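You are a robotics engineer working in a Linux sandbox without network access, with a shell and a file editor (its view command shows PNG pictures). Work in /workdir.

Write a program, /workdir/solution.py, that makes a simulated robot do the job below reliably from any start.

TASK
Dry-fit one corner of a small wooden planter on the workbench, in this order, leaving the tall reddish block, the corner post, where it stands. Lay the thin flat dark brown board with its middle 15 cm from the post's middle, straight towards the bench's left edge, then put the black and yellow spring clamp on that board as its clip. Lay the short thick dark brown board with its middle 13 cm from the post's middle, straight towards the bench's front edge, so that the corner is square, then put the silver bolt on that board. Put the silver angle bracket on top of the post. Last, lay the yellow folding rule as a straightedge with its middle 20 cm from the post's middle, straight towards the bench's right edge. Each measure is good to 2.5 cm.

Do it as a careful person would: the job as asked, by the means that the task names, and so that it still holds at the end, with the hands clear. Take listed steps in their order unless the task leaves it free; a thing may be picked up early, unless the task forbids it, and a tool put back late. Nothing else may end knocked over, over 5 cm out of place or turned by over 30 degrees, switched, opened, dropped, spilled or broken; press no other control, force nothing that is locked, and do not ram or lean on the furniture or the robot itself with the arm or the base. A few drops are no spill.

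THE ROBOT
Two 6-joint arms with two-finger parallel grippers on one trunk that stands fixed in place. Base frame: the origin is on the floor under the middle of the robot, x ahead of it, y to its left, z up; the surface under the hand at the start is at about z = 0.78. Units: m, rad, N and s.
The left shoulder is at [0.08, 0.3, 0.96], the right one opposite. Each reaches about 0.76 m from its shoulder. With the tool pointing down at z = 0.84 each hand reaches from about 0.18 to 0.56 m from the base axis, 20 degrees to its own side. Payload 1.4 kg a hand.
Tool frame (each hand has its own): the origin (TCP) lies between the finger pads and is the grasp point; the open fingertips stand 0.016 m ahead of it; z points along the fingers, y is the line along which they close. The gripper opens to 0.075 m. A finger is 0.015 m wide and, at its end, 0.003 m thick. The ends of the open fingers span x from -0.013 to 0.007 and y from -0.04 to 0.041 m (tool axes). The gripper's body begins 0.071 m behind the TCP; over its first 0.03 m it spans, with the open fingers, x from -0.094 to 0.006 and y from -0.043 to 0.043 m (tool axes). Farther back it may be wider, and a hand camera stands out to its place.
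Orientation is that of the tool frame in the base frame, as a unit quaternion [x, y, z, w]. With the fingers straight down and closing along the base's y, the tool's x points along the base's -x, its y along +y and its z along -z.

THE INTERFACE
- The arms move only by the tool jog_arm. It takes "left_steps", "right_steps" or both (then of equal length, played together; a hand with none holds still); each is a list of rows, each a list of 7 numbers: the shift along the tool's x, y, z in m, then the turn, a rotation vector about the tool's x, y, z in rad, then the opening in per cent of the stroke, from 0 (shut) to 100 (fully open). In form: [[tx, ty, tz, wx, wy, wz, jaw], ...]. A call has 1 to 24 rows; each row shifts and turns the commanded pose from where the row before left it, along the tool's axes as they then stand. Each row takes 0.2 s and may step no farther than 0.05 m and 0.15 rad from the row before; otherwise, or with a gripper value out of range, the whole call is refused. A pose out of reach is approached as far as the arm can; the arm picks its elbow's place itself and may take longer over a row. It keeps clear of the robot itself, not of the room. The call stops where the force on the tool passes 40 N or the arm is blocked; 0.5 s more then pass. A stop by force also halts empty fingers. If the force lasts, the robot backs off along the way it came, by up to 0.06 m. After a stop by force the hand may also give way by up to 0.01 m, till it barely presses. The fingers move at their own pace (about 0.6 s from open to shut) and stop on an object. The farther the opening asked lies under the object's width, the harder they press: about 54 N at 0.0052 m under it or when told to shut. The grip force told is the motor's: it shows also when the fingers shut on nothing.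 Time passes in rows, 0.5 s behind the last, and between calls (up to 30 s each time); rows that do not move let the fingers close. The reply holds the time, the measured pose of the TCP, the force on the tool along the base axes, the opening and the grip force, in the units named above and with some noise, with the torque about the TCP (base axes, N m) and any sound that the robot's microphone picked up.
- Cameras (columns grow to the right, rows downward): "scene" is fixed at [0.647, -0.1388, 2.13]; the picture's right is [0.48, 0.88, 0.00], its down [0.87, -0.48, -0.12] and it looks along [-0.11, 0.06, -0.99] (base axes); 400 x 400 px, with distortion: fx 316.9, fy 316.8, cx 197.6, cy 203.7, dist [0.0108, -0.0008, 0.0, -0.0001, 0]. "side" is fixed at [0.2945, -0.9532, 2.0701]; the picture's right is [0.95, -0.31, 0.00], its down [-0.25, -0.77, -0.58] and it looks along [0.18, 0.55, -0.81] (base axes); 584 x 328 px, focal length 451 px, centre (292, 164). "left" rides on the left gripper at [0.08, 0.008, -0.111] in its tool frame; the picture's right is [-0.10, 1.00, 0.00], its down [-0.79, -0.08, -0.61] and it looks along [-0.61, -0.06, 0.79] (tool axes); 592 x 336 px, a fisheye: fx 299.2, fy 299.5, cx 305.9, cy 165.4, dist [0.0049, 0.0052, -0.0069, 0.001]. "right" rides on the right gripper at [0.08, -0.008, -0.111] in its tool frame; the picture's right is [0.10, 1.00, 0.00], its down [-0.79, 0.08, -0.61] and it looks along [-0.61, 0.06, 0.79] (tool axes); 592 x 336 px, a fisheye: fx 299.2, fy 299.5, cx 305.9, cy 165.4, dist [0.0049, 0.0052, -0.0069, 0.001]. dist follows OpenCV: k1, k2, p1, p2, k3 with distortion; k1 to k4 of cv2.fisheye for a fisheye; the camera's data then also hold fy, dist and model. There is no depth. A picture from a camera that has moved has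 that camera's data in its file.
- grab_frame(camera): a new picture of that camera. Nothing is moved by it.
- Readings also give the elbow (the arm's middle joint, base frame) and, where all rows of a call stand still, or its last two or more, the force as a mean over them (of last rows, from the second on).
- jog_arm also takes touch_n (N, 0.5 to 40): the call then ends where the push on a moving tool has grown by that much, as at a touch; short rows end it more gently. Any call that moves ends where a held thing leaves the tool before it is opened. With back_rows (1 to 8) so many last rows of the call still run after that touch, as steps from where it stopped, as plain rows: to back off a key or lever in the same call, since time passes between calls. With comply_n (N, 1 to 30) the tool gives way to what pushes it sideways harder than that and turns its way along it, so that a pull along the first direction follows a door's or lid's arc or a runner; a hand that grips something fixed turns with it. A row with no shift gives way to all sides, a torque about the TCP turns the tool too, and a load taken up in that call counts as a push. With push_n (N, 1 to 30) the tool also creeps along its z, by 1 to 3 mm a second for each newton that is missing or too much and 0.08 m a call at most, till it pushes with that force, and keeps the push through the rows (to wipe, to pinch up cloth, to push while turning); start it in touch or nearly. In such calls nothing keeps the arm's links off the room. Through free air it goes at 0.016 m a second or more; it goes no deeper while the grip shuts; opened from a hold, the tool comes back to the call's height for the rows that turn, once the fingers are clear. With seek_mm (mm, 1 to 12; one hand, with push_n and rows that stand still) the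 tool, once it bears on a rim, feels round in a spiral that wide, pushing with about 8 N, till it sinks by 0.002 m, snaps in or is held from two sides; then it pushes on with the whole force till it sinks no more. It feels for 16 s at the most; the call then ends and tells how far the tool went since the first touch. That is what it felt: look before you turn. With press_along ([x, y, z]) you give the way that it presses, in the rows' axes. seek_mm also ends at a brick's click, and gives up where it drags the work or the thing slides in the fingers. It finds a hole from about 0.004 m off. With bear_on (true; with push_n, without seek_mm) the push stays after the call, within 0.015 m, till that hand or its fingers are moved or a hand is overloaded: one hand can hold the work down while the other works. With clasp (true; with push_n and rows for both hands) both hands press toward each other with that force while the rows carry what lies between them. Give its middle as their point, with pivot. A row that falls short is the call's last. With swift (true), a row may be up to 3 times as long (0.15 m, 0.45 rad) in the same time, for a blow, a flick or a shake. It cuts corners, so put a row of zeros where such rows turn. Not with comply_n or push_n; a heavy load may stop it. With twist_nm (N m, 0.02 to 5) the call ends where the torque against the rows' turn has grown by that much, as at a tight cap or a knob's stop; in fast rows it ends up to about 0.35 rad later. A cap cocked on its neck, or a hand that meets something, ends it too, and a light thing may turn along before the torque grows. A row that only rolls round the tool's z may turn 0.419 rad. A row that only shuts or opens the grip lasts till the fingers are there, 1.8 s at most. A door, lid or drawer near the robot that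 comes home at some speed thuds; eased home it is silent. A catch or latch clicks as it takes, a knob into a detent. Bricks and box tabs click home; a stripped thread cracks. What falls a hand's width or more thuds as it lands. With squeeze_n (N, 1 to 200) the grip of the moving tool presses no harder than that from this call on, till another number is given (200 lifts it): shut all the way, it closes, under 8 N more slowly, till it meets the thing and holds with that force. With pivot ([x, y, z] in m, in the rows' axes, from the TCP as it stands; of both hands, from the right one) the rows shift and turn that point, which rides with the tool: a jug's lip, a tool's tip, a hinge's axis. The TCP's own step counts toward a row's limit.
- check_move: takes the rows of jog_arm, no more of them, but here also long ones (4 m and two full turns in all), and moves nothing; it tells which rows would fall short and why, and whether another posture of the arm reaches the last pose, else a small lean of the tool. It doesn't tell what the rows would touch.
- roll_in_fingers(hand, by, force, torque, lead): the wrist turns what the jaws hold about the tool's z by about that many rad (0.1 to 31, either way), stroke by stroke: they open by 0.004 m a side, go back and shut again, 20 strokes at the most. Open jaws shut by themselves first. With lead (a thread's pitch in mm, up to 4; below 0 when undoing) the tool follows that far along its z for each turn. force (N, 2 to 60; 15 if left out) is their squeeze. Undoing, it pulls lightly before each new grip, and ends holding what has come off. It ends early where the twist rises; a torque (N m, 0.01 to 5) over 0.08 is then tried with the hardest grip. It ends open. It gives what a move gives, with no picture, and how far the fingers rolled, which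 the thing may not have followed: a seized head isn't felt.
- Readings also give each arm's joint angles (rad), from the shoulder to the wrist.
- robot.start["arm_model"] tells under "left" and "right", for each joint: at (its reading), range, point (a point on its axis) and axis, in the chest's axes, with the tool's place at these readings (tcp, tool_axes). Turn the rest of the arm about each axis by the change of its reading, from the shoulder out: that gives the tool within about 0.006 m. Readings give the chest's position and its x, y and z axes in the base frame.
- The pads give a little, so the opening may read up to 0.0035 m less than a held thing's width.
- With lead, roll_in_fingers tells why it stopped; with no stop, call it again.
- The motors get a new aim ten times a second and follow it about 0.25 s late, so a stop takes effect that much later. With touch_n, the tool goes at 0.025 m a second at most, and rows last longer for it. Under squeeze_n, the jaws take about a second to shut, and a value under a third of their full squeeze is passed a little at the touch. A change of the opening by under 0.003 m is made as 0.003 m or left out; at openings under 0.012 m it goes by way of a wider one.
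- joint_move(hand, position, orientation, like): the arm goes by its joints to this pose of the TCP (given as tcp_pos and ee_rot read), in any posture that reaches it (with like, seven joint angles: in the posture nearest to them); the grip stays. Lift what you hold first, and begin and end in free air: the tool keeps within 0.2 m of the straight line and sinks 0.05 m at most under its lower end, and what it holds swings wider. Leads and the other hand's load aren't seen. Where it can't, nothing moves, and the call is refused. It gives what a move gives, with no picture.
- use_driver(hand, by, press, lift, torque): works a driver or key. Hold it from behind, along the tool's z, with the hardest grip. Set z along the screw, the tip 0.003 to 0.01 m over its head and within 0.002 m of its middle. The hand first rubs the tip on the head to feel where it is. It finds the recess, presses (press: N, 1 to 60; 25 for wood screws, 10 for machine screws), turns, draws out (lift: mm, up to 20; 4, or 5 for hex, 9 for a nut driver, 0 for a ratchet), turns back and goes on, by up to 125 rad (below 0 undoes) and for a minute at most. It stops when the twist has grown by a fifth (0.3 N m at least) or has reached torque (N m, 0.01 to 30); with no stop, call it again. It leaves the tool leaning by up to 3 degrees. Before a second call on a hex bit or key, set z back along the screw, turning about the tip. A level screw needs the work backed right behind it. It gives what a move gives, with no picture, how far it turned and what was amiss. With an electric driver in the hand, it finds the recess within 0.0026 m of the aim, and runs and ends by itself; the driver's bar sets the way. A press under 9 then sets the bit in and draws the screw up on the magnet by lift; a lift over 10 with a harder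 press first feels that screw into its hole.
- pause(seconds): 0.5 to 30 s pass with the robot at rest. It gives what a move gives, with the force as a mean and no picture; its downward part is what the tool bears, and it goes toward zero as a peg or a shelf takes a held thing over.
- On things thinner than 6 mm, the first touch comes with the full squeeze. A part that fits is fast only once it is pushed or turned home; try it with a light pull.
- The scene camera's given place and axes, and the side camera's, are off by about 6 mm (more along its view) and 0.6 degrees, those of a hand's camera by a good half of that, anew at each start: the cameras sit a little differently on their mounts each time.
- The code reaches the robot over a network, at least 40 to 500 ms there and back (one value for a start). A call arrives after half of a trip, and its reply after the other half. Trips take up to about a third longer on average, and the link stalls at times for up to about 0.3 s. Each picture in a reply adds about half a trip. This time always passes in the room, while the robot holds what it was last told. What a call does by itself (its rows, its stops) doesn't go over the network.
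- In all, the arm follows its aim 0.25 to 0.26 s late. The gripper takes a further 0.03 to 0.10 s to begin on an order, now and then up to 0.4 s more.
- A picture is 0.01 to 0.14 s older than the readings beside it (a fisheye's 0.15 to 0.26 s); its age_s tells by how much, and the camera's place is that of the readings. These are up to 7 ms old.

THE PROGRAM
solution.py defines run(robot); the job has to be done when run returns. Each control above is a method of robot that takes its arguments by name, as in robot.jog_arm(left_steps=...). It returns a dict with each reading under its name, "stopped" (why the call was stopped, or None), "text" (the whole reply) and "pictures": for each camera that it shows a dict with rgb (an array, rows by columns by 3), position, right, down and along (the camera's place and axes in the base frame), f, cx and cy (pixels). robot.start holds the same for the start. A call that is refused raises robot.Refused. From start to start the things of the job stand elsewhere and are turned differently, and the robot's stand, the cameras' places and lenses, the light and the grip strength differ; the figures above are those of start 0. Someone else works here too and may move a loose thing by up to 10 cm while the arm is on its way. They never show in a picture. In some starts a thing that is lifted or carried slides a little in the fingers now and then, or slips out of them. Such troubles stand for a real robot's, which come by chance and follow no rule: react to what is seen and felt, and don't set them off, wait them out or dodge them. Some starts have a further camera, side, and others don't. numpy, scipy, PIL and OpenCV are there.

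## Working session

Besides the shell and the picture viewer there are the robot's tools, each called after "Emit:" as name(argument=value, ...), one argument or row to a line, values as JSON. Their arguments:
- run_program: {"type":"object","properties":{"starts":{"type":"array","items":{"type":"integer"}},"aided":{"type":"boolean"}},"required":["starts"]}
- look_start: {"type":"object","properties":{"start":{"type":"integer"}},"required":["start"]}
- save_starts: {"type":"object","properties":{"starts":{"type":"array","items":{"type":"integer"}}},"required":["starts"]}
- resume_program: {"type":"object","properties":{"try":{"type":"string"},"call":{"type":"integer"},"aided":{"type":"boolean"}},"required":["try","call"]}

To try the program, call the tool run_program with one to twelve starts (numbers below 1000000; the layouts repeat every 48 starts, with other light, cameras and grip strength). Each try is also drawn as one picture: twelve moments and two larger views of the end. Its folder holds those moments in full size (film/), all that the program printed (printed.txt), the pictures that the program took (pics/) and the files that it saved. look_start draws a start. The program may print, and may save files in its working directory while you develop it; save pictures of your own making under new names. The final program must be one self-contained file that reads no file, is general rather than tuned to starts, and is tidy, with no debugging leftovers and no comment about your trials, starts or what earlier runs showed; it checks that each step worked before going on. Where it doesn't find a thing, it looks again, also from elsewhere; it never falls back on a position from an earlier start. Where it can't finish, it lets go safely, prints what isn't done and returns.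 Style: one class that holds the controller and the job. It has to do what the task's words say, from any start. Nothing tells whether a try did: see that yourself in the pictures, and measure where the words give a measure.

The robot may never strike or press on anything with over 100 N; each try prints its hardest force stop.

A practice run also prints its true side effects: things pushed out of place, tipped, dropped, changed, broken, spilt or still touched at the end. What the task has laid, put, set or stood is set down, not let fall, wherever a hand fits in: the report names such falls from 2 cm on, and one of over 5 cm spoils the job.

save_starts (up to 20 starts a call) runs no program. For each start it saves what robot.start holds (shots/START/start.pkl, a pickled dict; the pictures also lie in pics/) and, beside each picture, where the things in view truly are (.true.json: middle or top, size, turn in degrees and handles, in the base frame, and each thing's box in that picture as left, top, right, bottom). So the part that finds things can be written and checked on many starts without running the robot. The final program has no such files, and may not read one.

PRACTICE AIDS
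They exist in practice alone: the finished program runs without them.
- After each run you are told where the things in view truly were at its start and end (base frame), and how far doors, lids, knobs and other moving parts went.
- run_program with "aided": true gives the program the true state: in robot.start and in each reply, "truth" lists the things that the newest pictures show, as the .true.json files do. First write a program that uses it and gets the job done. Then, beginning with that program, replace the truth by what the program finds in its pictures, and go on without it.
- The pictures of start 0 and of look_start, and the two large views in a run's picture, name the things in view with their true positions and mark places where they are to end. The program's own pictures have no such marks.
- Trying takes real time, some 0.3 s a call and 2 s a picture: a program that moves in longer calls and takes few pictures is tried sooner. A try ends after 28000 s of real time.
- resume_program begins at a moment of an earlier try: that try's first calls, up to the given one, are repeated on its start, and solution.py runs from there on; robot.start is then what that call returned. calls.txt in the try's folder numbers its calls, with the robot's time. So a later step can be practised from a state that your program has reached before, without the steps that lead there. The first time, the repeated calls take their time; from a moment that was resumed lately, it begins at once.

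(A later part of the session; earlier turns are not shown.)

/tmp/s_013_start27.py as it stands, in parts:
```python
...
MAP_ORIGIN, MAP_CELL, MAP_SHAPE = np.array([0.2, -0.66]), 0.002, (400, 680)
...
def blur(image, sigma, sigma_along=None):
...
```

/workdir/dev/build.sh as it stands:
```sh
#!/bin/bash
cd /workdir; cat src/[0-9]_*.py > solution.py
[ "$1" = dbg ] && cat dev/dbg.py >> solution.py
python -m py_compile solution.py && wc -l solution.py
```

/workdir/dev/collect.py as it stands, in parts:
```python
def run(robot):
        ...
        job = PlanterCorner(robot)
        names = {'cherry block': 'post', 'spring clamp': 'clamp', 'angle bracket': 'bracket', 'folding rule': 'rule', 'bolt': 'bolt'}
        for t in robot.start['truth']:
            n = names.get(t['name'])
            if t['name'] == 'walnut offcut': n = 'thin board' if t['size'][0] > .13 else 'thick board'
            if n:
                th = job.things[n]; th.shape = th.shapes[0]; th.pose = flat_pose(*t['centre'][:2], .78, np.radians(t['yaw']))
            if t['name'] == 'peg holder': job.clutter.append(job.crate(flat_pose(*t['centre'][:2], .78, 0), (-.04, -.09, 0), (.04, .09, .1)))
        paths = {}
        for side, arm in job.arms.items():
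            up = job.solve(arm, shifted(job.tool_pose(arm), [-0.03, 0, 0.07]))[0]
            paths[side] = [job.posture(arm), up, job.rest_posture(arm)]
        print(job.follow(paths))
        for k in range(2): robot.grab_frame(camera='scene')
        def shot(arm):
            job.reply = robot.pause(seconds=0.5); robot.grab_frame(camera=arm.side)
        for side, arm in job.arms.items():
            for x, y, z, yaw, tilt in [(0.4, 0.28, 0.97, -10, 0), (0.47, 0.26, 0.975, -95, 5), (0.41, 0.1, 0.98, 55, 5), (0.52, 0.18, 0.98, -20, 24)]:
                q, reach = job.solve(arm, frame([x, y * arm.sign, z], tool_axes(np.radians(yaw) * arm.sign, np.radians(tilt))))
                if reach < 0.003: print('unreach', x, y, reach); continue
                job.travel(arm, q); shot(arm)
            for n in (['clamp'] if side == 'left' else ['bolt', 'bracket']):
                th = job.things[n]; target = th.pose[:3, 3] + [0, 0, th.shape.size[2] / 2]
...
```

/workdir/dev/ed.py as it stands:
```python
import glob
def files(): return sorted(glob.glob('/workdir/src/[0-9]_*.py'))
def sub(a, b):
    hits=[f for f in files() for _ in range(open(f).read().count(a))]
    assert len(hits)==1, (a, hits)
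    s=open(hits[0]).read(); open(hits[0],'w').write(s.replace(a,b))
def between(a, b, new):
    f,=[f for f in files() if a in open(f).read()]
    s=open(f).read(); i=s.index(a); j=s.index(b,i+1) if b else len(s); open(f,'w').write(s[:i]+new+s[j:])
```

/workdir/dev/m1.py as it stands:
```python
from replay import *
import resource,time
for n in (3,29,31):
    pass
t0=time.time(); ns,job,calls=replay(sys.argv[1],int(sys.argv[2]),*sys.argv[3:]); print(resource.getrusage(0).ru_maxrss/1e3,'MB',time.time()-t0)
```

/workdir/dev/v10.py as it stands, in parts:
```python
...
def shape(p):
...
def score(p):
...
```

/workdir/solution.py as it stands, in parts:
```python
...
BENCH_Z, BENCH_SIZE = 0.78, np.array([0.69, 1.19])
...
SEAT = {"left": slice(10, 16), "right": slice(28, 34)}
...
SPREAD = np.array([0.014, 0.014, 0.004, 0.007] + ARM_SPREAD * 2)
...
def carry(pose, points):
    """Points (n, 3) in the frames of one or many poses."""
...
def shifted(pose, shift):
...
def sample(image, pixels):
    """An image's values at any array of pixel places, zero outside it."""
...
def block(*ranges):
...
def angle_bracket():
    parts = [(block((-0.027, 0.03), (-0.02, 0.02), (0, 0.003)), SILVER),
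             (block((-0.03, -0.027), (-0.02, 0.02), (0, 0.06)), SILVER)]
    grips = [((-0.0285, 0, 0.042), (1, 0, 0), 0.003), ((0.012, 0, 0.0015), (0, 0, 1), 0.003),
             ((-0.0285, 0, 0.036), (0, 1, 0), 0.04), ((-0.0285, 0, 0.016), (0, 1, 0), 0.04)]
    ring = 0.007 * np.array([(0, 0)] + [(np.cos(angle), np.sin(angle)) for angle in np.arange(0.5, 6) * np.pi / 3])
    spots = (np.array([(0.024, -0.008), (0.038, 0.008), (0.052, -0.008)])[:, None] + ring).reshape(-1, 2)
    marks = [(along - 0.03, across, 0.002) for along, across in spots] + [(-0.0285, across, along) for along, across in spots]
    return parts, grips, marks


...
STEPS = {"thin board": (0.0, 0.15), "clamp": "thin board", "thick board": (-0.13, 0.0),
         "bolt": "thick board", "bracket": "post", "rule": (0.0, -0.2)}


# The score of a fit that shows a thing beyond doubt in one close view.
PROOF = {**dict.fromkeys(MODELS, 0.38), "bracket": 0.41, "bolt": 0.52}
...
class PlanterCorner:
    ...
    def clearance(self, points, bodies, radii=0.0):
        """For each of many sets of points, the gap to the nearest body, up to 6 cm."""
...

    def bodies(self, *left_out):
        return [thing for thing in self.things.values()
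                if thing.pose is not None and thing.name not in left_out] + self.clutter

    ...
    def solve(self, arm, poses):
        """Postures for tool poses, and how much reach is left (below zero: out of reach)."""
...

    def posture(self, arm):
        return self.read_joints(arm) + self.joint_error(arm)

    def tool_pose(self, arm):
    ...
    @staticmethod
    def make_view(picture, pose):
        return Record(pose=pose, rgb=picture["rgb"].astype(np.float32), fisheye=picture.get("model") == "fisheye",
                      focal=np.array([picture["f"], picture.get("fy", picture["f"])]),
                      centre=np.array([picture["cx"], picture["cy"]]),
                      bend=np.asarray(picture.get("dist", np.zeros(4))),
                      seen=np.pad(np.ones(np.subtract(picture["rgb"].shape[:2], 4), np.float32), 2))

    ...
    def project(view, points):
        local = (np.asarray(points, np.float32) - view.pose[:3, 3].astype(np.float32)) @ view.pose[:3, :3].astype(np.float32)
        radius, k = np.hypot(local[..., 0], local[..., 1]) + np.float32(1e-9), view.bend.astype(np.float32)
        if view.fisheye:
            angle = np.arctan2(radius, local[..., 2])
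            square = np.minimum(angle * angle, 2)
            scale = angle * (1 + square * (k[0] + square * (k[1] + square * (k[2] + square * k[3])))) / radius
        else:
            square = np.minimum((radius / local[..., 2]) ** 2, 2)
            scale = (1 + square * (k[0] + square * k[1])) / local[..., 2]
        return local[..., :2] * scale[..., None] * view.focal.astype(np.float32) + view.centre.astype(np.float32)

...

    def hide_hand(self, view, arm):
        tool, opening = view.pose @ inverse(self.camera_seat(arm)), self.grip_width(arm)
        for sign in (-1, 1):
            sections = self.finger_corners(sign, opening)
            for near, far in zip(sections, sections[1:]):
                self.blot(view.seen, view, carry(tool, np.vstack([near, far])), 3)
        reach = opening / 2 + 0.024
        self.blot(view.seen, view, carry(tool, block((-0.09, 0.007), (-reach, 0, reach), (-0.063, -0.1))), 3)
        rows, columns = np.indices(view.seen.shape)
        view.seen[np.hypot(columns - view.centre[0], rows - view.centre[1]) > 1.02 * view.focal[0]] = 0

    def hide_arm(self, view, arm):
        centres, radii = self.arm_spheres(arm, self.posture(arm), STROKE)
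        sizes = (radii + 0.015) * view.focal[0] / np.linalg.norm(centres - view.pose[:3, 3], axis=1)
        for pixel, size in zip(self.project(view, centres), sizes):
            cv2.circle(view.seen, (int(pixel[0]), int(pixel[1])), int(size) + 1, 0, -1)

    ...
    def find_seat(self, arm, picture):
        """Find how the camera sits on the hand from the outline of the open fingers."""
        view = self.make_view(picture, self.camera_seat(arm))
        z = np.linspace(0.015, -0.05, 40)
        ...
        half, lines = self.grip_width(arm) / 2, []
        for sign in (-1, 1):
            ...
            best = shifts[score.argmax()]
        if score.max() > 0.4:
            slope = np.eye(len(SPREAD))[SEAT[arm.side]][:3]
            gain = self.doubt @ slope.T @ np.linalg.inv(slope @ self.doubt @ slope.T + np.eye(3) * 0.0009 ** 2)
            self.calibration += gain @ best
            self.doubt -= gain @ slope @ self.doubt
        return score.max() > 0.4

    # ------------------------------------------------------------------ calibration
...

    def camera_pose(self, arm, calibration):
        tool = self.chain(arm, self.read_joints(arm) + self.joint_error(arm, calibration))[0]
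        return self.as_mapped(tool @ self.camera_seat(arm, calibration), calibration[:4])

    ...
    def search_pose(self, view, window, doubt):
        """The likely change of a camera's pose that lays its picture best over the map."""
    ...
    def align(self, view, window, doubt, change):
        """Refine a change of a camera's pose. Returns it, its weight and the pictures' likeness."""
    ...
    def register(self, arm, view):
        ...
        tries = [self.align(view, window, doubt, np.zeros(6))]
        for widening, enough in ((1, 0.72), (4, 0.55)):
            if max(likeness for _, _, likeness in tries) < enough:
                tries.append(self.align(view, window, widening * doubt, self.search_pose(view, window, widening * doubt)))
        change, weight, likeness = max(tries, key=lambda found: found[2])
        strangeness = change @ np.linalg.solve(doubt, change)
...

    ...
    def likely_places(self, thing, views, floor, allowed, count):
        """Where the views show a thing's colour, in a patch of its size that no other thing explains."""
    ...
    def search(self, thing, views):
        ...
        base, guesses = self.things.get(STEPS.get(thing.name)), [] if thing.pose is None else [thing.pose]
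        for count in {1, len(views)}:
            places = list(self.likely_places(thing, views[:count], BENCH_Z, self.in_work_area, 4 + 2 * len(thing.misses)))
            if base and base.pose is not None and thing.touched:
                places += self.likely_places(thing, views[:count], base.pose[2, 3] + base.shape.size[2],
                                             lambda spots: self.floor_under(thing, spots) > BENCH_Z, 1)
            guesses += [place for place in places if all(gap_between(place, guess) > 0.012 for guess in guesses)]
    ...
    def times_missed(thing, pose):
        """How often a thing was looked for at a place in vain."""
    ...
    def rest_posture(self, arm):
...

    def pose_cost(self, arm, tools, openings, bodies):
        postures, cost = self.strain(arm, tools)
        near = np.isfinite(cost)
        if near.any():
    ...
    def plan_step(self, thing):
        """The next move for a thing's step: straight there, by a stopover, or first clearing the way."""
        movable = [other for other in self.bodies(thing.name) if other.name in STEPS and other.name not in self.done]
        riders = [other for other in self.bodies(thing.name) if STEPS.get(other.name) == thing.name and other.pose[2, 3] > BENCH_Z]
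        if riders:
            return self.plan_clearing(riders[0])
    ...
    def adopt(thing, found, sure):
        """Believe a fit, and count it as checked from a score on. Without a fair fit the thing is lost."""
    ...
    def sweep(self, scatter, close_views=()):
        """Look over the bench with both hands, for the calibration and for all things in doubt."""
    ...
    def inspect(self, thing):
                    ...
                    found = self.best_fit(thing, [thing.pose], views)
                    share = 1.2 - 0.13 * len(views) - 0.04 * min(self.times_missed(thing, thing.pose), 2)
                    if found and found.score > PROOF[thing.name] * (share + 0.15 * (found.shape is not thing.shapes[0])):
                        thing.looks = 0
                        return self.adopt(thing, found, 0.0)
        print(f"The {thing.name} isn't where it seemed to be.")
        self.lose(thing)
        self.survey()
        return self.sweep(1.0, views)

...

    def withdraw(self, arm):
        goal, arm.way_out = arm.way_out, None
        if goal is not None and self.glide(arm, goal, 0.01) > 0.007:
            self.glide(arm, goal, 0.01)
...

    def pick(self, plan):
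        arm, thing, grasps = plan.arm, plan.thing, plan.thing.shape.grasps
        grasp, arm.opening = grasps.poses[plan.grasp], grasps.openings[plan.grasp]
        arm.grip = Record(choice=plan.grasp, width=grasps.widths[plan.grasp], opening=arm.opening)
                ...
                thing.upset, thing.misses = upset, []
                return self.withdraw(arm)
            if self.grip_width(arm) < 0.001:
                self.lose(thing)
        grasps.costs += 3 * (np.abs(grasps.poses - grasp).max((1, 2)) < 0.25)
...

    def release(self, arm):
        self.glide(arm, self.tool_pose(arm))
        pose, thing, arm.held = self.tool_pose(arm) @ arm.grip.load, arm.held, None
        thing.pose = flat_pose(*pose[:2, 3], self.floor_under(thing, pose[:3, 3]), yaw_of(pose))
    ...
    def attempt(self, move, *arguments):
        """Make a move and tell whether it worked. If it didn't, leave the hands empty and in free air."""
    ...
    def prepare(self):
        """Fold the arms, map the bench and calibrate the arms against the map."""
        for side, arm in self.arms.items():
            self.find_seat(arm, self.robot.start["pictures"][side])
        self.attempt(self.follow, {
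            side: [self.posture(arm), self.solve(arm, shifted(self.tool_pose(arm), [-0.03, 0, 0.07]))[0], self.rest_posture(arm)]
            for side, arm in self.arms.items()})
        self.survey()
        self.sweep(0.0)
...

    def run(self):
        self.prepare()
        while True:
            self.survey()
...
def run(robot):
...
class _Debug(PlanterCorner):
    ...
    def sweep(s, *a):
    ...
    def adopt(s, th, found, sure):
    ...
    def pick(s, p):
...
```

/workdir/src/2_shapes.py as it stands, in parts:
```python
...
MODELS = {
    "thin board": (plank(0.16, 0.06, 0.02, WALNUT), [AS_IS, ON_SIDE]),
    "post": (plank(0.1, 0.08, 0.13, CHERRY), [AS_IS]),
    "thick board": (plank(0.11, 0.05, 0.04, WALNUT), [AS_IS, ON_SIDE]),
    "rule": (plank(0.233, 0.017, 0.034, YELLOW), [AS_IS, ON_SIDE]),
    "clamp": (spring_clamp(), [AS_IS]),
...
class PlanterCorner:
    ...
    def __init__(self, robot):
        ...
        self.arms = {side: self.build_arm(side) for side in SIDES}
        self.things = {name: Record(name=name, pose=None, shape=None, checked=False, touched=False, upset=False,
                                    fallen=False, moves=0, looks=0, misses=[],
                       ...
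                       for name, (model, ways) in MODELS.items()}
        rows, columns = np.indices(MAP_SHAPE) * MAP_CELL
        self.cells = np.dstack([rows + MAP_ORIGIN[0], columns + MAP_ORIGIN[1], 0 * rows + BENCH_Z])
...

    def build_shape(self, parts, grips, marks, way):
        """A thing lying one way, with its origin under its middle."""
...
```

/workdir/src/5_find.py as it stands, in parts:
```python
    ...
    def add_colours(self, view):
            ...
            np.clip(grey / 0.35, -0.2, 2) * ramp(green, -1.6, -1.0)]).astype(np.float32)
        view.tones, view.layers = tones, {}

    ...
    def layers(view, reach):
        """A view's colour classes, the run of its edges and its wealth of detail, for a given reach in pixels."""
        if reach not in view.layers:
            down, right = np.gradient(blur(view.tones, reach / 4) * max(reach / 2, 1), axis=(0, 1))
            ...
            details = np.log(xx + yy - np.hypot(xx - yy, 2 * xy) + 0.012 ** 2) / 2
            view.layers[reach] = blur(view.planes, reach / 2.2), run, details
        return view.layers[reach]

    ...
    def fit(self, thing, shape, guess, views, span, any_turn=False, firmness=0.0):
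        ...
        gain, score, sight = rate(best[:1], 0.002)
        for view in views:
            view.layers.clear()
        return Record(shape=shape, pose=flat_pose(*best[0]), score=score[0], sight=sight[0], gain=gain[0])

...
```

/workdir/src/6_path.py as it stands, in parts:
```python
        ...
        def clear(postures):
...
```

```bash
cd /workdir; PYTHONPATH=dev python - <<'E'
from ed import *
sub('''        for view in views:
            view.layers.clear()
''','')
sub('''        if reach not in view.layers:''','''        if reach != view.reach:''')
sub('''            view.layers[reach] = blur(view.planes, reach / 2.2), run, details
        return view.layers[reach]''','''            view.reach, view.layers = reach, (blur(view.planes, reach / 2.2), run, details)
        return view.layers''')
sub('''view.tones, view.layers = tones, {}''','''view.tones, view.reach = tones, None''')
between('''        self.things = {name: Record(name=name''','''        rows, columns = np.indices(MAP_SHAPE)''','''        self.things = {name: self.build_thing(name) for name in MODELS}
''')
sub('''    def build_shape(self, parts, grips, marks, way):''','''    def build_thing(self, name):
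        """A thing's record. It is upset if it may lie another way up, and fallen if it has left the fingers."""
        model, ways = MODELS[name]
        shapes = [self.build_shape(*model, way) for way in ways]
        return Record(name=name, shapes=shapes, shape=shapes[0], pose=None, checked=False, touched=False,
                      upset=False, fallen=False, moves=0, looks=0, misses=[])

    def build_shape(self, parts, grips, marks, way):''')
E
dev/build.sh; awk 'length>120{print FILENAME":"FNR": "length": "$0}' src/*.py | cut -c1-220
```

```text
1604 solution.py
src/2_shapes.py:12: 121:         spine = np.c_[[0.066, 0.048, 0.008, -0.026, -0.066], sign * np.array([11, 19, 21, 25.5, 36]) / 1000, np.zeros(5)]
src/2_shapes.py:22: 125:     marks = [[(x, 0, 0), (-0.042, 0, -0.006), (0.042, 0, -0.006), *block((x - 0.006, x + 0.006), (-0.019, 0.019), (-0.006,))]
src/2_shapes.py:34: 126:     marks = [(along - 0.03, across, 0.002) for along, across in spots] + [(-0.0285, across, along) for along, across in spots]
src/2_shapes.py:146: 121:             shown &= np.where(rates > 0, crossings, np.inf).min(2) < np.where(rates < 0, crossings, 0).max(2).clip(depth)
src/2_shapes.py:195: 122:         points = np.vstack([fingers, block(np.linspace(-0.096, 0.006, 5), np.linspace(-0.043, 0.043, 4), (-0.07, -0.097)),
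src/2_shapes.py:196: 121:                             block((0.02, 0.045), (0,), (-0.12,)), block((0.07, 0.1), (-0.022, 0.022), (-0.105, -0.138))])
src/4_cam.py:18: 125:         local = (np.asarray(points, np.float32) - view.pose[:3, 3].astype(np.float32)) @ view.pose[:3, :3].astype(np.float32)
src/4_cam.py:201: 122:                 tries.append(self.align(view, window, widening * doubt, self.search_pose(view, window, widening * doubt)))
src/4_cam.py:216: 122:         """Share the gap between a thing's known place and where a hand sees it between that thing and the calibration."""
src/5_find.py:146: 122:             places = list(self.likely_places(thing, views[:count], BENCH_Z, self.in_work_area, 4 + 2 * len(thing.misses)))
src/5_find.py:183: 133:             inner, outer = (sample(tones, self.project(view, middles[:, None] + np.c_[line + way * np.array(outward), np.zeros(60)]))
src/7_plan.py:70: 125:             places = [*block((-0.012, 0, 0.012), (-0.012, 0, 0.012), (0,)), *block((-0.012,), (-0.012, 0.012), (0.14, 0.28))]
src/7_plan.py:83: 131:         x, y, yaw = block(np.arange(0.31, 0.62, 0.04), np.arange(-0.44, 0.49, 0.04), np.arange(0, thing.shape.period, np.pi / 6)).T
src/7_plan.py:125: 146:         knocking = 20 * (self.clearance(swung, bodies) < min(self.clearance(carry(thing.pose, thing.shape.skin)[None], bodies)[0], 0.005) - 0.001)
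src/7_plan.py:170: 131:         riders = [other for other in self.bodies(thing.name) if STEPS.get(other.name) == thing.name and other.pose[2, 3] > BENCH_Z]
src/7_plan.py:176: 121:             for planner, extra in ((self.plan_transfer, 8 * len(blockers)), (self.plan_stopover, 8 * len(blockers) + 5)):
src/8_job.py:87: 121:                     if found and found.score > PROOF[thing.name] * (share + 0.15 * (found.shape is not thing.shapes[0])):
src/8_job.py:144: 121:         shares, heights = block((0, 0.5, 1), (0.05, 0.04, 0.03) if plan.goal[2, 3] > BENCH_Z + 0.1 else (0.035, 0.028)).T
src/8_job.py:294: 129:             side: [self.posture(arm), self.solve(arm, shifted(self.tool_pose(arm), [-0.03, 0, 0.07]))[0], self.rest_posture(arm)]
```

```bash
cd /workdir; PYTHONPATH=dev python - <<'E'
from ed import *
sub('''        spine = np.c_[[0.066, 0.048, 0.008, -0.026, -0.066], sign * np.array([11, 19, 21, 25.5, 36]) / 1000, np.zeros(5)]
''','''        spine = [(x, sign * y, 0) for x, y in
                 ((0.066, 0.011), (0.048, 0.019), (0.008, 0.021), (-0.026, 0.0255), (-0.066, 0.036))]
''')
sub('''    marks = [[(x, 0, 0), (-0.042, 0, -0.006), (0.042, 0, -0.006), *block((x - 0.006, x + 0.006), (-0.019, 0.019), (-0.006,))]
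             for x in np.linspace(-0.024, 0.024, 5)]
''','''    beyond = block((-0.042, 0.042), (0,), (-0.006,))
    marks = [[(x, 0, 0), *beyond, *block((x - 0.006, x + 0.006), (-0.019, 0.019), (-0.006,))]
             for x in np.linspace(-0.024, 0.024, 5)]
''')
sub('''    spots = (np.array([(0.024, -0.008), (0.038, 0.008), (0.052, -0.008)])[:, None] + ring).reshape(-1, 2)
    marks = [(along - 0.03, across, 0.002) for along, across in spots] + [(-0.0285, across, along) for along, across in spots]
''','''    holes = (np.array([(0.024, -0.008), (0.038, 0.008), (0.052, -0.008)])[:, None] + ring).reshape(-1, 2)
    marks = [(along - 0.03, across, 0.002) for along, across in holes]
    marks += [(-0.0285, across, along) for along, across in holes]
''')
sub('''            shown &= np.where(rates > 0, crossings, np.inf).min(2) < np.where(rates < 0, crossings, 0).max(2).clip(depth)
''','''            enters, leaves = np.where(rates < 0, crossings, 0).max(2), np.where(rates > 0, crossings, np.inf).min(2)
            shown &= leaves < enters.clip(depth)
''')
sub('''        points = np.vstack([fingers, block(np.linspace(-0.096, 0.006, 5), np.linspace(-0.043, 0.043, 4), (-0.07, -0.097)),
                            block((0.02, 0.045), (0,), (-0.12,)), block((0.07, 0.1), (-0.022, 0.022), (-0.105, -0.138))])
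''','''        body = block(np.linspace(-0.096, 0.006, 5), np.linspace(-0.043, 0.043, 4), (-0.07, -0.097))
        stalk, camera = block((0.02, 0.045), (0,), (-0.12,)), block((0.07, 0.1), (-0.022, 0.022), (-0.105, -0.138))
        points = np.vstack([fingers, body, stalk, camera])
''')
sub('''        local = (np.asarray(points, np.float32) - view.pose[:3, 3].astype(np.float32)) @ view.pose[:3, :3].astype(np.float32)
        radius, k = np.hypot(local[..., 0], local[..., 1]) + np.float32(1e-9), view.bend.astype(np.float32)
''','''        """The pixels at which a view shows some points."""
        pose, k = view.pose.astype(np.float32), view.bend
        local = (np.asarray(points, np.float32) - pose[:3, 3]) @ pose[:3, :3]
        radius = np.hypot(local[..., 0], local[..., 1]) + np.float32(1e-9)
''')
sub('''view.focal.astype(np.float32) + view.centre.astype(np.float32)''','''view.focal + view.centre''')
sub('''                      focal=np.array([picture["f"], picture.get("fy", picture["f"])]),
                      centre=np.array([picture["cx"], picture["cy"]]),
                      bend=np.asarray(picture.get("dist", np.zeros(4))),
''','''                      focal=np.float32([picture["f"], picture.get("fy", picture["f"])]),
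                      centre=np.float32([picture["cx"], picture["cy"]]),
                      bend=np.float32(picture.get("dist", np.zeros(4))),
''')
sub('''        for widening, enough in ((1, 0.72), (4, 0.55)):
            if max(likeness for _, _, likeness in tries) < enough:
                tries.append(self.align(view, window, widening * doubt, self.search_pose(view, window, widening * doubt)))
''','''        for spread, enough in ((doubt, 0.72), (4 * doubt, 0.55)):
            if max(likeness for _, _, likeness in tries) < enough:
                tries.append(self.align(view, window, spread, self.search_pose(view, window, spread)))
''')
sub('''"""Share the gap between a thing's known place and where a hand sees it between that thing and the calibration."""''',
    '''"""A hand sees a thing off its known place: put part of that down to the thing, part to the calibration."""''')
sub('''        for count in {1, len(views)}:
            places = list(self.likely_places(thing, views[:count], BENCH_Z, self.in_work_area, 4 + 2 * len(thing.misses)))
            if base and base.pose is not None and thing.touched:
                places += self.likely_places(thing, views[:count], base.pose[2, 3] + base.shape.size[2],
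''','''        for some in (views[:count] for count in {1, len(views)}):
            places = list(self.likely_places(thing, some, BENCH_Z, self.in_work_area, 4 + 2 * len(thing.misses)))
            if base and base.pose is not None and thing.touched:
                places += self.likely_places(thing, some, base.pose[2, 3] + base.shape.size[2],
''')
sub('''            inner, outer = (sample(tones, self.project(view, middles[:, None] + np.c_[line + way * np.array(outward), np.zeros(60)]))
                            for way in (-0.005, 0.005))
''','''            lines = (np.c_[line + way * np.array(outward), np.zeros(60)] for way in (-0.005, 0.005))
            inner, outer = (sample(tones, self.project(view, middles[:, None] + points)) for points in lines)
''')
sub('''            places = [*block((-0.012, 0, 0.012), (-0.012, 0, 0.012), (0,)), *block((-0.012,), (-0.012, 0.012), (0.14, 0.28))]
''','''            places = [*block((-0.012, 0, 0.012), (-0.012, 0, 0.012), (0,)),
                      *block((-0.012,), (-0.012, 0.012), (0.14, 0.28))]
''')
sub('''        x, y, yaw = block(np.arange(0.31, 0.62, 0.04), np.arange(-0.44, 0.49, 0.04), np.arange(0, thing.shape.period, np.pi / 6)).T
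''','''        x, y, yaw = block(np.arange(0.31, 0.62, 0.04), np.arange(-0.44, 0.49, 0.04),
                          np.arange(0, thing.shape.period, np.pi / 6)).T
''')
sub('''        knocking = 20 * (self.clearance(swung, bodies) < min(self.clearance(carry(thing.pose, thing.shape.skin)[None], bodies)[0], 0.005) - 0.001)
''','''        gap = self.clearance(carry(thing.pose, thing.shape.skin)[None], bodies)[0]
        knocking = 20 * (self.clearance(swung, bodies) < min(gap, 0.005) - 0.001)
''')
sub('''        movable = [other for other in self.bodies(thing.name) if other.name in STEPS and other.name not in self.done]
        riders = [other for other in self.bodies(thing.name) if STEPS.get(other.name) == thing.name and other.pose[2, 3] > BENCH_Z]
''','''        others = [other for other in self.bodies(thing.name) if other.name in STEPS]
        movable = [other for other in others if other.name not in self.done]
        riders = [other for other in others if STEPS[other.name] == thing.name and other.pose[2, 3] > BENCH_Z]
''')
sub('''            for planner, extra in ((self.plan_transfer, 8 * len(blockers)), (self.plan_stopover, 8 * len(blockers) + 5)):
''','''            for planner, detour in ((self.plan_transfer, 0), (self.plan_stopover, 5)):
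                extra = detour + 8 * len(blockers)
''')
sub('''                    share = 1.2 - 0.13 * len(views) - 0.04 * min(self.times_missed(thing, thing.pose), 2)
                    if found and found.score > PROOF[thing.name] * (share + 0.15 * (found.shape is not thing.shapes[0])):
''','''                    share = 1.2 - 0.13 * len(views) - 0.04 * min(self.times_missed(thing, thing.pose), 2)
                    tipped = found and found.shape is not thing.shapes[0]
                    if found and found.score > PROOF[thing.name] * (share + 0.15 * tipped):
''')
sub('''        shares, heights = block((0, 0.5, 1), (0.05, 0.04, 0.03) if plan.goal[2, 3] > BENCH_Z + 0.1 else (0.035, 0.028)).T
''','''        on_post = plan.goal[2, 3] > BENCH_Z + 0.1
        shares, heights = block((0, 0.5, 1), (0.05, 0.04, 0.03) if on_post else (0.035, 0.028)).T
''')
sub('''        for side, arm in self.arms.items():
            self.find_seat(arm, self.robot.start["pictures"][side])
        self.attempt(self.follow, {
            side: [self.posture(arm), self.solve(arm, shifted(self.tool_pose(arm), [-0.03, 0, 0.07]))[0], self.rest_posture(arm)]
            for side, arm in self.arms.items()})
''','''        paths = {}
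        for side, arm in self.arms.items():
            self.find_seat(arm, self.robot.start["pictures"][side])
            raised = self.solve(arm, shifted(self.tool_pose(arm), [-0.03, 0, 0.07]))[0]
            paths[side] = [self.posture(arm), raised, self.rest_posture(arm)]
        self.attempt(self.follow, paths)
''')
sub('''        if score.max() > 0.4:
            slope = np.eye(len(SPREAD))[SEAT[arm.side]][:3]
            gain = self.doubt @ slope.T @ np.linalg.inv(slope @ self.doubt @ slope.T + np.eye(3) * 0.0009 ** 2)
            self.calibration += gain @ best
            self.doubt -= gain @ slope @ self.doubt
        return score.max() > 0.4
''','''        if score.max() > 0.4:
            slope = np.eye(len(SPREAD))[SEAT[arm.side]][:3]
            gain = self.doubt @ slope.T @ np.linalg.inv(slope @ self.doubt @ slope.T + np.eye(3) * 0.0009 ** 2)
            self.calibration += gain @ best
            self.doubt -= gain @ slope @ self.doubt
''')
sub('''"rule": (0.0, -0.2)}


# The score''','''"rule": (0.0, -0.2)}

# The score''')
sub('''                        return self.adopt(thing, found, 0.0)
''','''                        self.adopt(thing, found, 0.0)
                        return
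''')
sub('''        return self.sweep(1.0, views)''','''        self.sweep(1.0, views)''')
sub('''                return self.withdraw(arm)
''','''                self.withdraw(arm)
                return
''')
sub('''    def pick(self, plan):
''','''    def pick(self, plan):
        """Look at a thing from just before it, grip it, check the grip by its width, and lift it."""
''')
sub('''    def withdraw(self, arm):
''','''    def withdraw(self, arm):
        """Go back to free air, if the hand is at a goal."""
''')
sub('''    def release(self, arm):
''','''    def release(self, arm):
        """Stop bearing on what is held, open the fingers and draw back."""
''')
sub('''    def run(self):
''','''    def run(self):
        """Measure the bench, work on the first step that doesn't hold, and so on till all of them do."""
''')
sub('''    def pose_cost(self, arm, tools, openings, bodies):
''','''    def pose_cost(self, arm, tools, openings, bodies):
        """The cost of tool poses, from the arm's strain and from how close it comes to things."""
''')
sub('''    def bodies(self, *left_out):
''','''    def bodies(self, *left_out):
        """All that is known to stand on the bench, but for the things named."""
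''')
sub('''    def posture(self, arm):
''','''    def posture(self, arm):
        """An arm's true joint angles, as far as the calibration knows them."""
''')
sub('''    def make_view(picture, pose):
''','''    def make_view(picture, pose):
        """A picture with its camera's pose and lens, and a mask of the pixels that can be used."""
''')
sub('''    def hide_hand(self, view, arm):
''','''    def hide_hand(self, view, arm):
        """Mask a hand, and the lens's dark rim, in the view of its own camera."""
''')
sub('''    def hide_arm(self, view, arm):
''','''    def hide_arm(self, view, arm):
        """Mask an arm in the overhead view."""
''')
sub('''    def camera_pose(self, arm, calibration):
''','''    def camera_pose(self, arm, calibration):
        """Where in the map a hand's camera is under some calibration."""
''')
E
dev/build.sh; awk 'length>120{print FILENAME":"FNR": "length": "$0}' src/*.py | cut -c1-220; python -m pyflakes solution.py 2>/dev/null; dev/build.sh dbg; cd dev;  time OMP_NUM_THREADS=1 timeout 560 python m1.py 017_start26 120 /workdir/solution.py;  diff <(head -110 /tmp/replay_log.txt | grep -v -E 'glide|feel') <(head -110 ../runs/017_start26/log.txt| grep -v -E 'glide|feel') | head -30
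```

```text
1630 solution.py
1742 solution.py
308.024 MB 84.85792112350464
1,7c1,7
< [3 9s]    adopt thin board 0.76/1.00 (0.374 0.120 90)
< [3 9s]    adopt post 0.59/1.00 (0.519 0.015 89)
< [3 9s]    adopt thick board 0.69/0.89 (-1 -2 1d)
< [3 9s]    adopt rule 0.68/1.00 (-3 -4 -0d)
< [3 9s]    adopt clamp 0.46/1.00 (-3 -3 1d)
< [3 9s]    adopt bracket 0.43/1.00 (-4 -3 -2d)
< [3 9s]    adopt bolt 0.37/1.00 (-2 -5 -171d)
---
> [3 9s]    adopt thin board 0.76/1.00 
> [3 9s]    adopt post 0.59/1.00 
> [3 9s]    adopt thick board 0.69/0.89 
> [3 9s]    adopt rule 0.68/1.00 
> [3 9s]    adopt clamp 0.46/1.00 
> [3 9s]    adopt bracket 0.43/1.00 
> [3 9s]    adopt bolt 0.37/1.00 
real	1m24.934s
user	1m24.505s
sys	0m0.416s
```

```bash
cd /workdir; cp -r src /tmp/src_ctx6_a
```

```text
(no output)
```

Emit:
run_program(
  starts=[28,29,32,34,56],
  aided=true,
)

```text
start 28: the program ran to its end; ended at 394 s after 174 calls; force stops 0; side effects: none; picture: runs/018_start28/film.png
truly, at the start (base frame, m): walnut offcut middle [0.378, 0.112, 0.79], turned -90.0 degrees; workbench top top [0.66, 0.06, 0.78], turned -90.0 degrees; spring clamp middle [0.56, 0.087, 0.792], turned 124.0 degrees; walnut offcut middle [0.345, -0.177, 0.8], turned 0.0 degrees; bolt middle [0.551, -0.472, 0.789], turned -115.0 degrees; angle bracket middle [0.534, -0.235, 0.81], turned 134.0 degrees; cherry block middle [0.503, -0.124, 0.845], turned -90.0 degrees; folding rule middle [0.474, -0.374, 0.797], turned -90.0 degrees; peg holder middle [0.65, 0.328, 0.826], turned -85.0 degrees; wood screw middle [0.656, 0.26, 0.809], turned -48.0 degrees; left bench drawer middle [0.525, 0.322, 0.645], slid to 0.0 (shut 0.0, open 0.36); wood screw middle [0.644, 0.396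, 0.809], turned -85.0 degrees; right bench drawer middle [0.525, -0.203, 0.645], slid to 0.0 (shut 0.0, open 0.36); wood screw middle [0.679, 0.544, 0.809], turned -47.0 degrees; pencil middle [0.751, -0.48, 0.784], turned -90.0 degrees; clamp holder middle [0.75, 0.533, 0.825], turned -84.0 degrees
truly, at the end (base frame, m): walnut offcut middle [0.495, 0.03, 0.79], turned -90.0 degrees; workbench top top [0.66, 0.06, 0.78], turned -90.0 degrees; spring clamp middle [0.496, 0.027, 0.813], turned 162.0 degrees; walnut offcut middle [0.37, -0.124, 0.8], turned 180.0 degrees; bolt middle [0.372, -0.129, 0.829], turned -1.0 degrees; angle bracket middle [0.5, -0.118, 0.94], turned 112.0 degrees; cherry block middle [0.503, -0.124, 0.845], turned -90.0 degrees; folding rule middle [0.504, -0.325, 0.797], turned 90.0 degrees
truly, parts that move: left bench drawer slides from 0 (shut) to 360 (open) mm: 0 at the start, 0 to 0 on the way, 0 at the end; right bench drawer slides from 0 (shut) to 360 (open) mm: 0 at the start, 0 to 0 on the way, 0 at the end; clamp screw turns from 0 (shut) to 360 (open) degrees: -0 at the start, -0 to -0 on the way, -0 at the end; clamp pad slides from -18 (shut) to 120 (open) mm: -0 at the start, -0 to -0 on the way, -0 at the end
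All steps are done and measured.
RESULT post 0 | thin  -8,4,0d,h20 clamp 1,-3,z23 thick -3,0,0d,h40 bolt 2,-5,z29 brack -3,6,z95 rule 1,-1,0d,h34

start 29: the program ran to its end; ended at 436 s after 180 calls; force stops 0; side effects: none; picture: runs/018_start29/film.png
truly, at the start (base frame, m): walnut offcut middle [0.308, 0.018, 0.79], turned -90.0 degrees; workbench top top [0.61, 0.11, 0.78], turned -90.0 degrees; spring clamp middle [0.321, 0.224, 0.793], turned -30.0 degrees; walnut offcut middle [0.411, -0.157, 0.8], turned 0.0 degrees; bolt middle [0.431, -0.303, 0.789], turned -96.0 degrees; angle bracket middle [0.537, -0.203, 0.81], turned -165.0 degrees; cherry block middle [0.506, -0.057, 0.845], turned -90.0 degrees; folding rule middle [0.278, -0.364, 0.797], turned -90.0 degrees; wood screw middle [0.606, 0.3, 0.809], turned -48.0 degrees; peg holder middle [0.6, 0.368, 0.826], turned -85.0 degrees; pencil middle [0.701, -0.43, 0.784], turned -90.0 degrees; wood screw middle [0.629, 0.584, 0.809], turned -47.0 degrees; clamp holder middle [0.7, 0.573, 0.825], turned -84.0 degrees
truly, at the end (base frame, m): walnut offcut middle [0.504, 0.101, 0.79], turned -89.0 degrees; workbench top top [0.61, 0.11, 0.78], turned -90.0 degrees; spring clamp middle [0.504, 0.111, 0.812], turned 1.0 degrees; walnut offcut middle [0.375, -0.058, 0.8], turned -179.0 degrees; bolt middle [0.374, -0.056, 0.829], turned 180.0 degrees; angle bracket middle [0.505, -0.057, 0.94], turned -148.0 degrees; cherry block middle [0.506, -0.057, 0.845], turned -90.0 degrees; folding rule middle [0.509, -0.253, 0.797], turned 91.0 degrees
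truly, parts that move: left bench drawer slides from 0 (shut) to 360 (open) mm: 0 at the start, 0 to 0 on the way, 0 at the end; right bench drawer slides from 0 (shut) to 360 (open) mm: 0 at the start, 0 to 0 on the way, 0 at the end; clamp pad slides from -18 (shut) to 120 (open) mm: -0 at the start, -0 to -0 on the way, -0 at the end; clamp screw turns from 0 (shut) to 360 (open) degrees: -0 at the start, -0 to -0 on the way, -0 at the end
All steps are done and measured.
RESULT post 0 | thin  -2,8,1d,h20 clamp 0,10,z22 thick -1,-1,1d,h40 bolt -1,2,z29 brack -1,0,z95 rule 3,4,1d,h34

start 32: the program ran to its end; ended at 584 s after 266 calls; force stops 0; side effects: none; picture: runs/018_start32/film.png
truly, at the start (base frame, m): walnut offcut middle [0.417, 0.23, 0.79], turned -90.0 degrees; workbench top top [0.71, 0.16, 0.78], turned -90.0 degrees; spring clamp middle [0.548, 0.185, 0.792], turned 110.0 degrees; walnut offcut middle [0.395, -0.121, 0.8], turned 0.0 degrees; bolt middle [0.579, -0.291, 0.789], turned 86.0 degrees; angle bracket middle [0.612, -0.205, 0.81], turned 2.0 degrees; cherry block middle [0.613, 0.031, 0.845], turned -90.0 degrees; folding rule middle [0.362, -0.304, 0.797], turned -90.0 degrees; wood screw middle [0.706, 0.35, 0.809], turned -48.0 degrees; left bench drawer middle [0.575, 0.422, 0.645], slid to 0.0 (shut 0.0, open 0.36); peg holder middle [0.7, 0.418, 0.826], turned -85.0 degrees; right bench drawer middle [0.575, -0.103, 0.645], slid to 0.0 (shut 0.0, open 0.36); wood screw middle [0.694, 0.486, 0.809], turned -85.0 degrees; pencil middle [0.801, -0.38, 0.784], turned -90.0 degrees
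truly, at the end (base frame, m): walnut offcut middle [0.614, 0.181, 0.79], turned -91.0 degrees; workbench top top [0.71, 0.16, 0.78], turned -90.0 degrees; spring clamp middle [0.613, 0.166, 0.812], turned -179.0 degrees; walnut offcut middle [0.492, 0.031, 0.8], turned 180.0 degrees; bolt middle [0.489, 0.031, 0.829], turned 10.0 degrees; angle bracket middle [0.63, 0.043, 0.94], turned 30.0 degrees; cherry block middle [0.613, 0.031, 0.845], turned -90.0 degrees; folding rule middle [0.612, -0.168, 0.797], turned 90.0 degrees
truly, parts that move: left bench drawer slides from 0 (shut) to 360 (open) mm: 0 at the start, 0 to 0 on the way, 0 at the end; right bench drawer slides from 0 (shut) to 360 (open) mm: 0 at the start, 0 to 0 on the way, 0 at the end; clamp screw turns from 0 (shut) to 360 (open) degrees: -0 at the start, -0 to -0 on the way, -0 at the end; clamp pad slides from -18 (shut) to 120 (open) mm: -0 at the start, -0 to -0 on the way, -0 at the end
Setback (stop at call 183)
Setback: stopped in row 5 (right hand): the held thing left the tool; the commanded pose is now the measured one
Setback (stop at call 225)
Setback: stopped in row 5 (right hand): the held thing left the tool; the commanded pose is now the measured one
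All steps are done and measured.
RESULT post 0 | thin  1,0,-1d,h20 clamp -1,-15,z22 thick 9,0,0d,h40 bolt -3,0,z29 brack 17,12,z95 rule -1,1,0d,h34

start 34: the program ran to its end; ended at 413 s after 199 calls; force stops 0; side effects: none; picture: runs/018_start34/film.png
truly, at the start (base frame, m): walnut offcut middle [0.374, 0.064, 0.79], turned -90.0 degrees; workbench top top [0.66, 0.11, 0.78], turned -90.0 degrees; spring clamp middle [0.51, 0.105, 0.792], turned -32.0 degrees; walnut offcut middle [0.37, -0.06, 0.8], turned 0.0 degrees; bolt middle [0.478, -0.362, 0.789], turned 132.0 degrees; angle bracket middle [0.633, -0.272, 0.81], turned 125.0 degrees; cherry block middle [0.592, -0.04, 0.845], turned -90.0 degrees; folding rule middle [0.32, -0.362, 0.797], turned -90.0 degrees; wood screw middle [0.656, 0.291, 0.809], turned -48.0 degrees; peg holder middle [0.65, 0.359, 0.826], turned -85.0 degrees; left bench drawer middle [0.525, 0.372, 0.645], slid to 0.0 (shut 0.0, open 0.36); wood screw middle [0.644, 0.427, 0.809], turned -85.0 degrees; right bench drawer middle [0.525, -0.153, 0.645], slid to 0.0 (shut 0.0, open 0.36); pencil middle [0.751, -0.43, 0.784], turned -90.0 degrees; wood screw middle [0.679, 0.575, 0.809], turned -47.0 degrees
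truly, at the end (base frame, m): walnut offcut middle [0.588, 0.111, 0.79], turned -91.0 degrees; workbench top top [0.66, 0.11, 0.78], turned -90.0 degrees; spring clamp middle [0.592, 0.12, 0.813], turned -10.0 degrees; walnut offcut middle [0.463, -0.042, 0.8], turned 0.0 degrees; bolt middle [0.462, -0.041, 0.829], turned 179.0 degrees; angle bracket middle [0.589, -0.037, 0.94], turned -150.0 degrees; cherry block middle [0.592, -0.04, 0.845], turned -90.0 degrees; folding rule middle [0.582, -0.244, 0.797], turned 90.0 degrees
truly, parts that move: left bench drawer slides from 0 (shut) to 360 (open) mm: 0 at the start, 0 to 0 on the way, 0 at the end; right bench drawer slides from 0 (shut) to 360 (open) mm: 0 at the start, 0 to 0 on the way, 0 at the end; clamp pad slides from -18 (shut) to 120 (open) mm: -0 at the start, -0 to -0 on the way, -0 at the end; clamp screw turns from 0 (shut) to 360 (open) degrees: -0 at the start, -0 to -0 on the way, -0 at the end
All steps are done and measured.
RESULT post 0 | thin  -4,1,-1d,h20 clamp 4,9,z23 thick 1,-2,0d,h40 bolt -1,1,z29 brack -3,3,z95 rule -10,-4,0d,h34

start 56: the program ran to its end; ended at 515 s after 239 calls; force stops 0; side effects: none; picture: runs/018_start56/film.png
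truly, at the start (base frame, m): walnut offcut middle [0.43, 0.155, 0.79], turned -90.0 degrees; workbench top top [0.71, 0.11, 0.78], turned -90.0 degrees; spring clamp middle [0.57, 0.013, 0.792], turned -48.0 degrees; walnut offcut middle [0.499, -0.149, 0.8], turned 0.0 degrees; bolt middle [0.59, -0.245, 0.789], turned -48.0 degrees; angle bracket middle [0.743, -0.242, 0.81], turned -43.0 degrees; cherry block middle [0.709, 0.006, 0.845], turned -90.0 degrees; folding rule middle [0.431, -0.373, 0.797], turned -90.0 degrees; left bench drawer middle [0.575, 0.372, 0.645], slid to 0.0 (shut 0.0, open 0.36); wood screw middle [0.706, 0.274, 0.809], turned -48.0 degrees; peg holder middle [0.7, 0.342, 0.826], turned -85.0 degrees; wood screw middle [0.694, 0.41, 0.809], turned -85.0 degrees; right bench drawer middle [0.575, -0.153, 0.645], slid to 0.0 (shut 0.0, open 0.36); wood screw middle [0.729, 0.558, 0.809], turned -47.0 degrees; pencil middle [0.801, -0.43, 0.784], turned -90.0 degrees
truly, at the end (base frame, m): walnut offcut middle [0.709, 0.154, 0.79], turned -91.0 degrees; workbench top top [0.71, 0.11, 0.78], turned -90.0 degrees; spring clamp middle [0.712, 0.177, 0.812], turned 6.0 degrees; walnut offcut middle [0.58, 0.01, 0.8], turned -180.0 degrees; bolt middle [0.588, 0.01, 0.829], turned 9.0 degrees; angle bracket middle [0.698, -0.01, 0.94], turned -57.0 degrees; cherry block middle [0.709, 0.006, 0.845], turned -90.0 degrees; folding rule middle [0.696, -0.189, 0.797], turned 89.0 degrees
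truly, parts that move: left bench drawer slides from 0 (shut) to 360 (open) mm: 0 at the start, 0 to 0 on the way, 0 at the end; right bench drawer slides from 0 (shut) to 360 (open) mm: 0 at the start, 0 to 0 on the way, 0 at the end; clamp pad slides from -18 (shut) to 120 (open) mm: -0 at the start, -0 to -0 on the way, -0 at the end; clamp screw turns from 0 (shut) to 360 (open) degrees: -0 at the start, -0 to -0 on the way, -0 at the end
All steps are done and measured.
RESULT post 0 | thin  0,-2,-1d,h20 clamp 3,23,z22 thick 1,4,0d,h40 bolt 8,0,z29 brack -11,-16,z95 rule -13,5,-1d,h34
```

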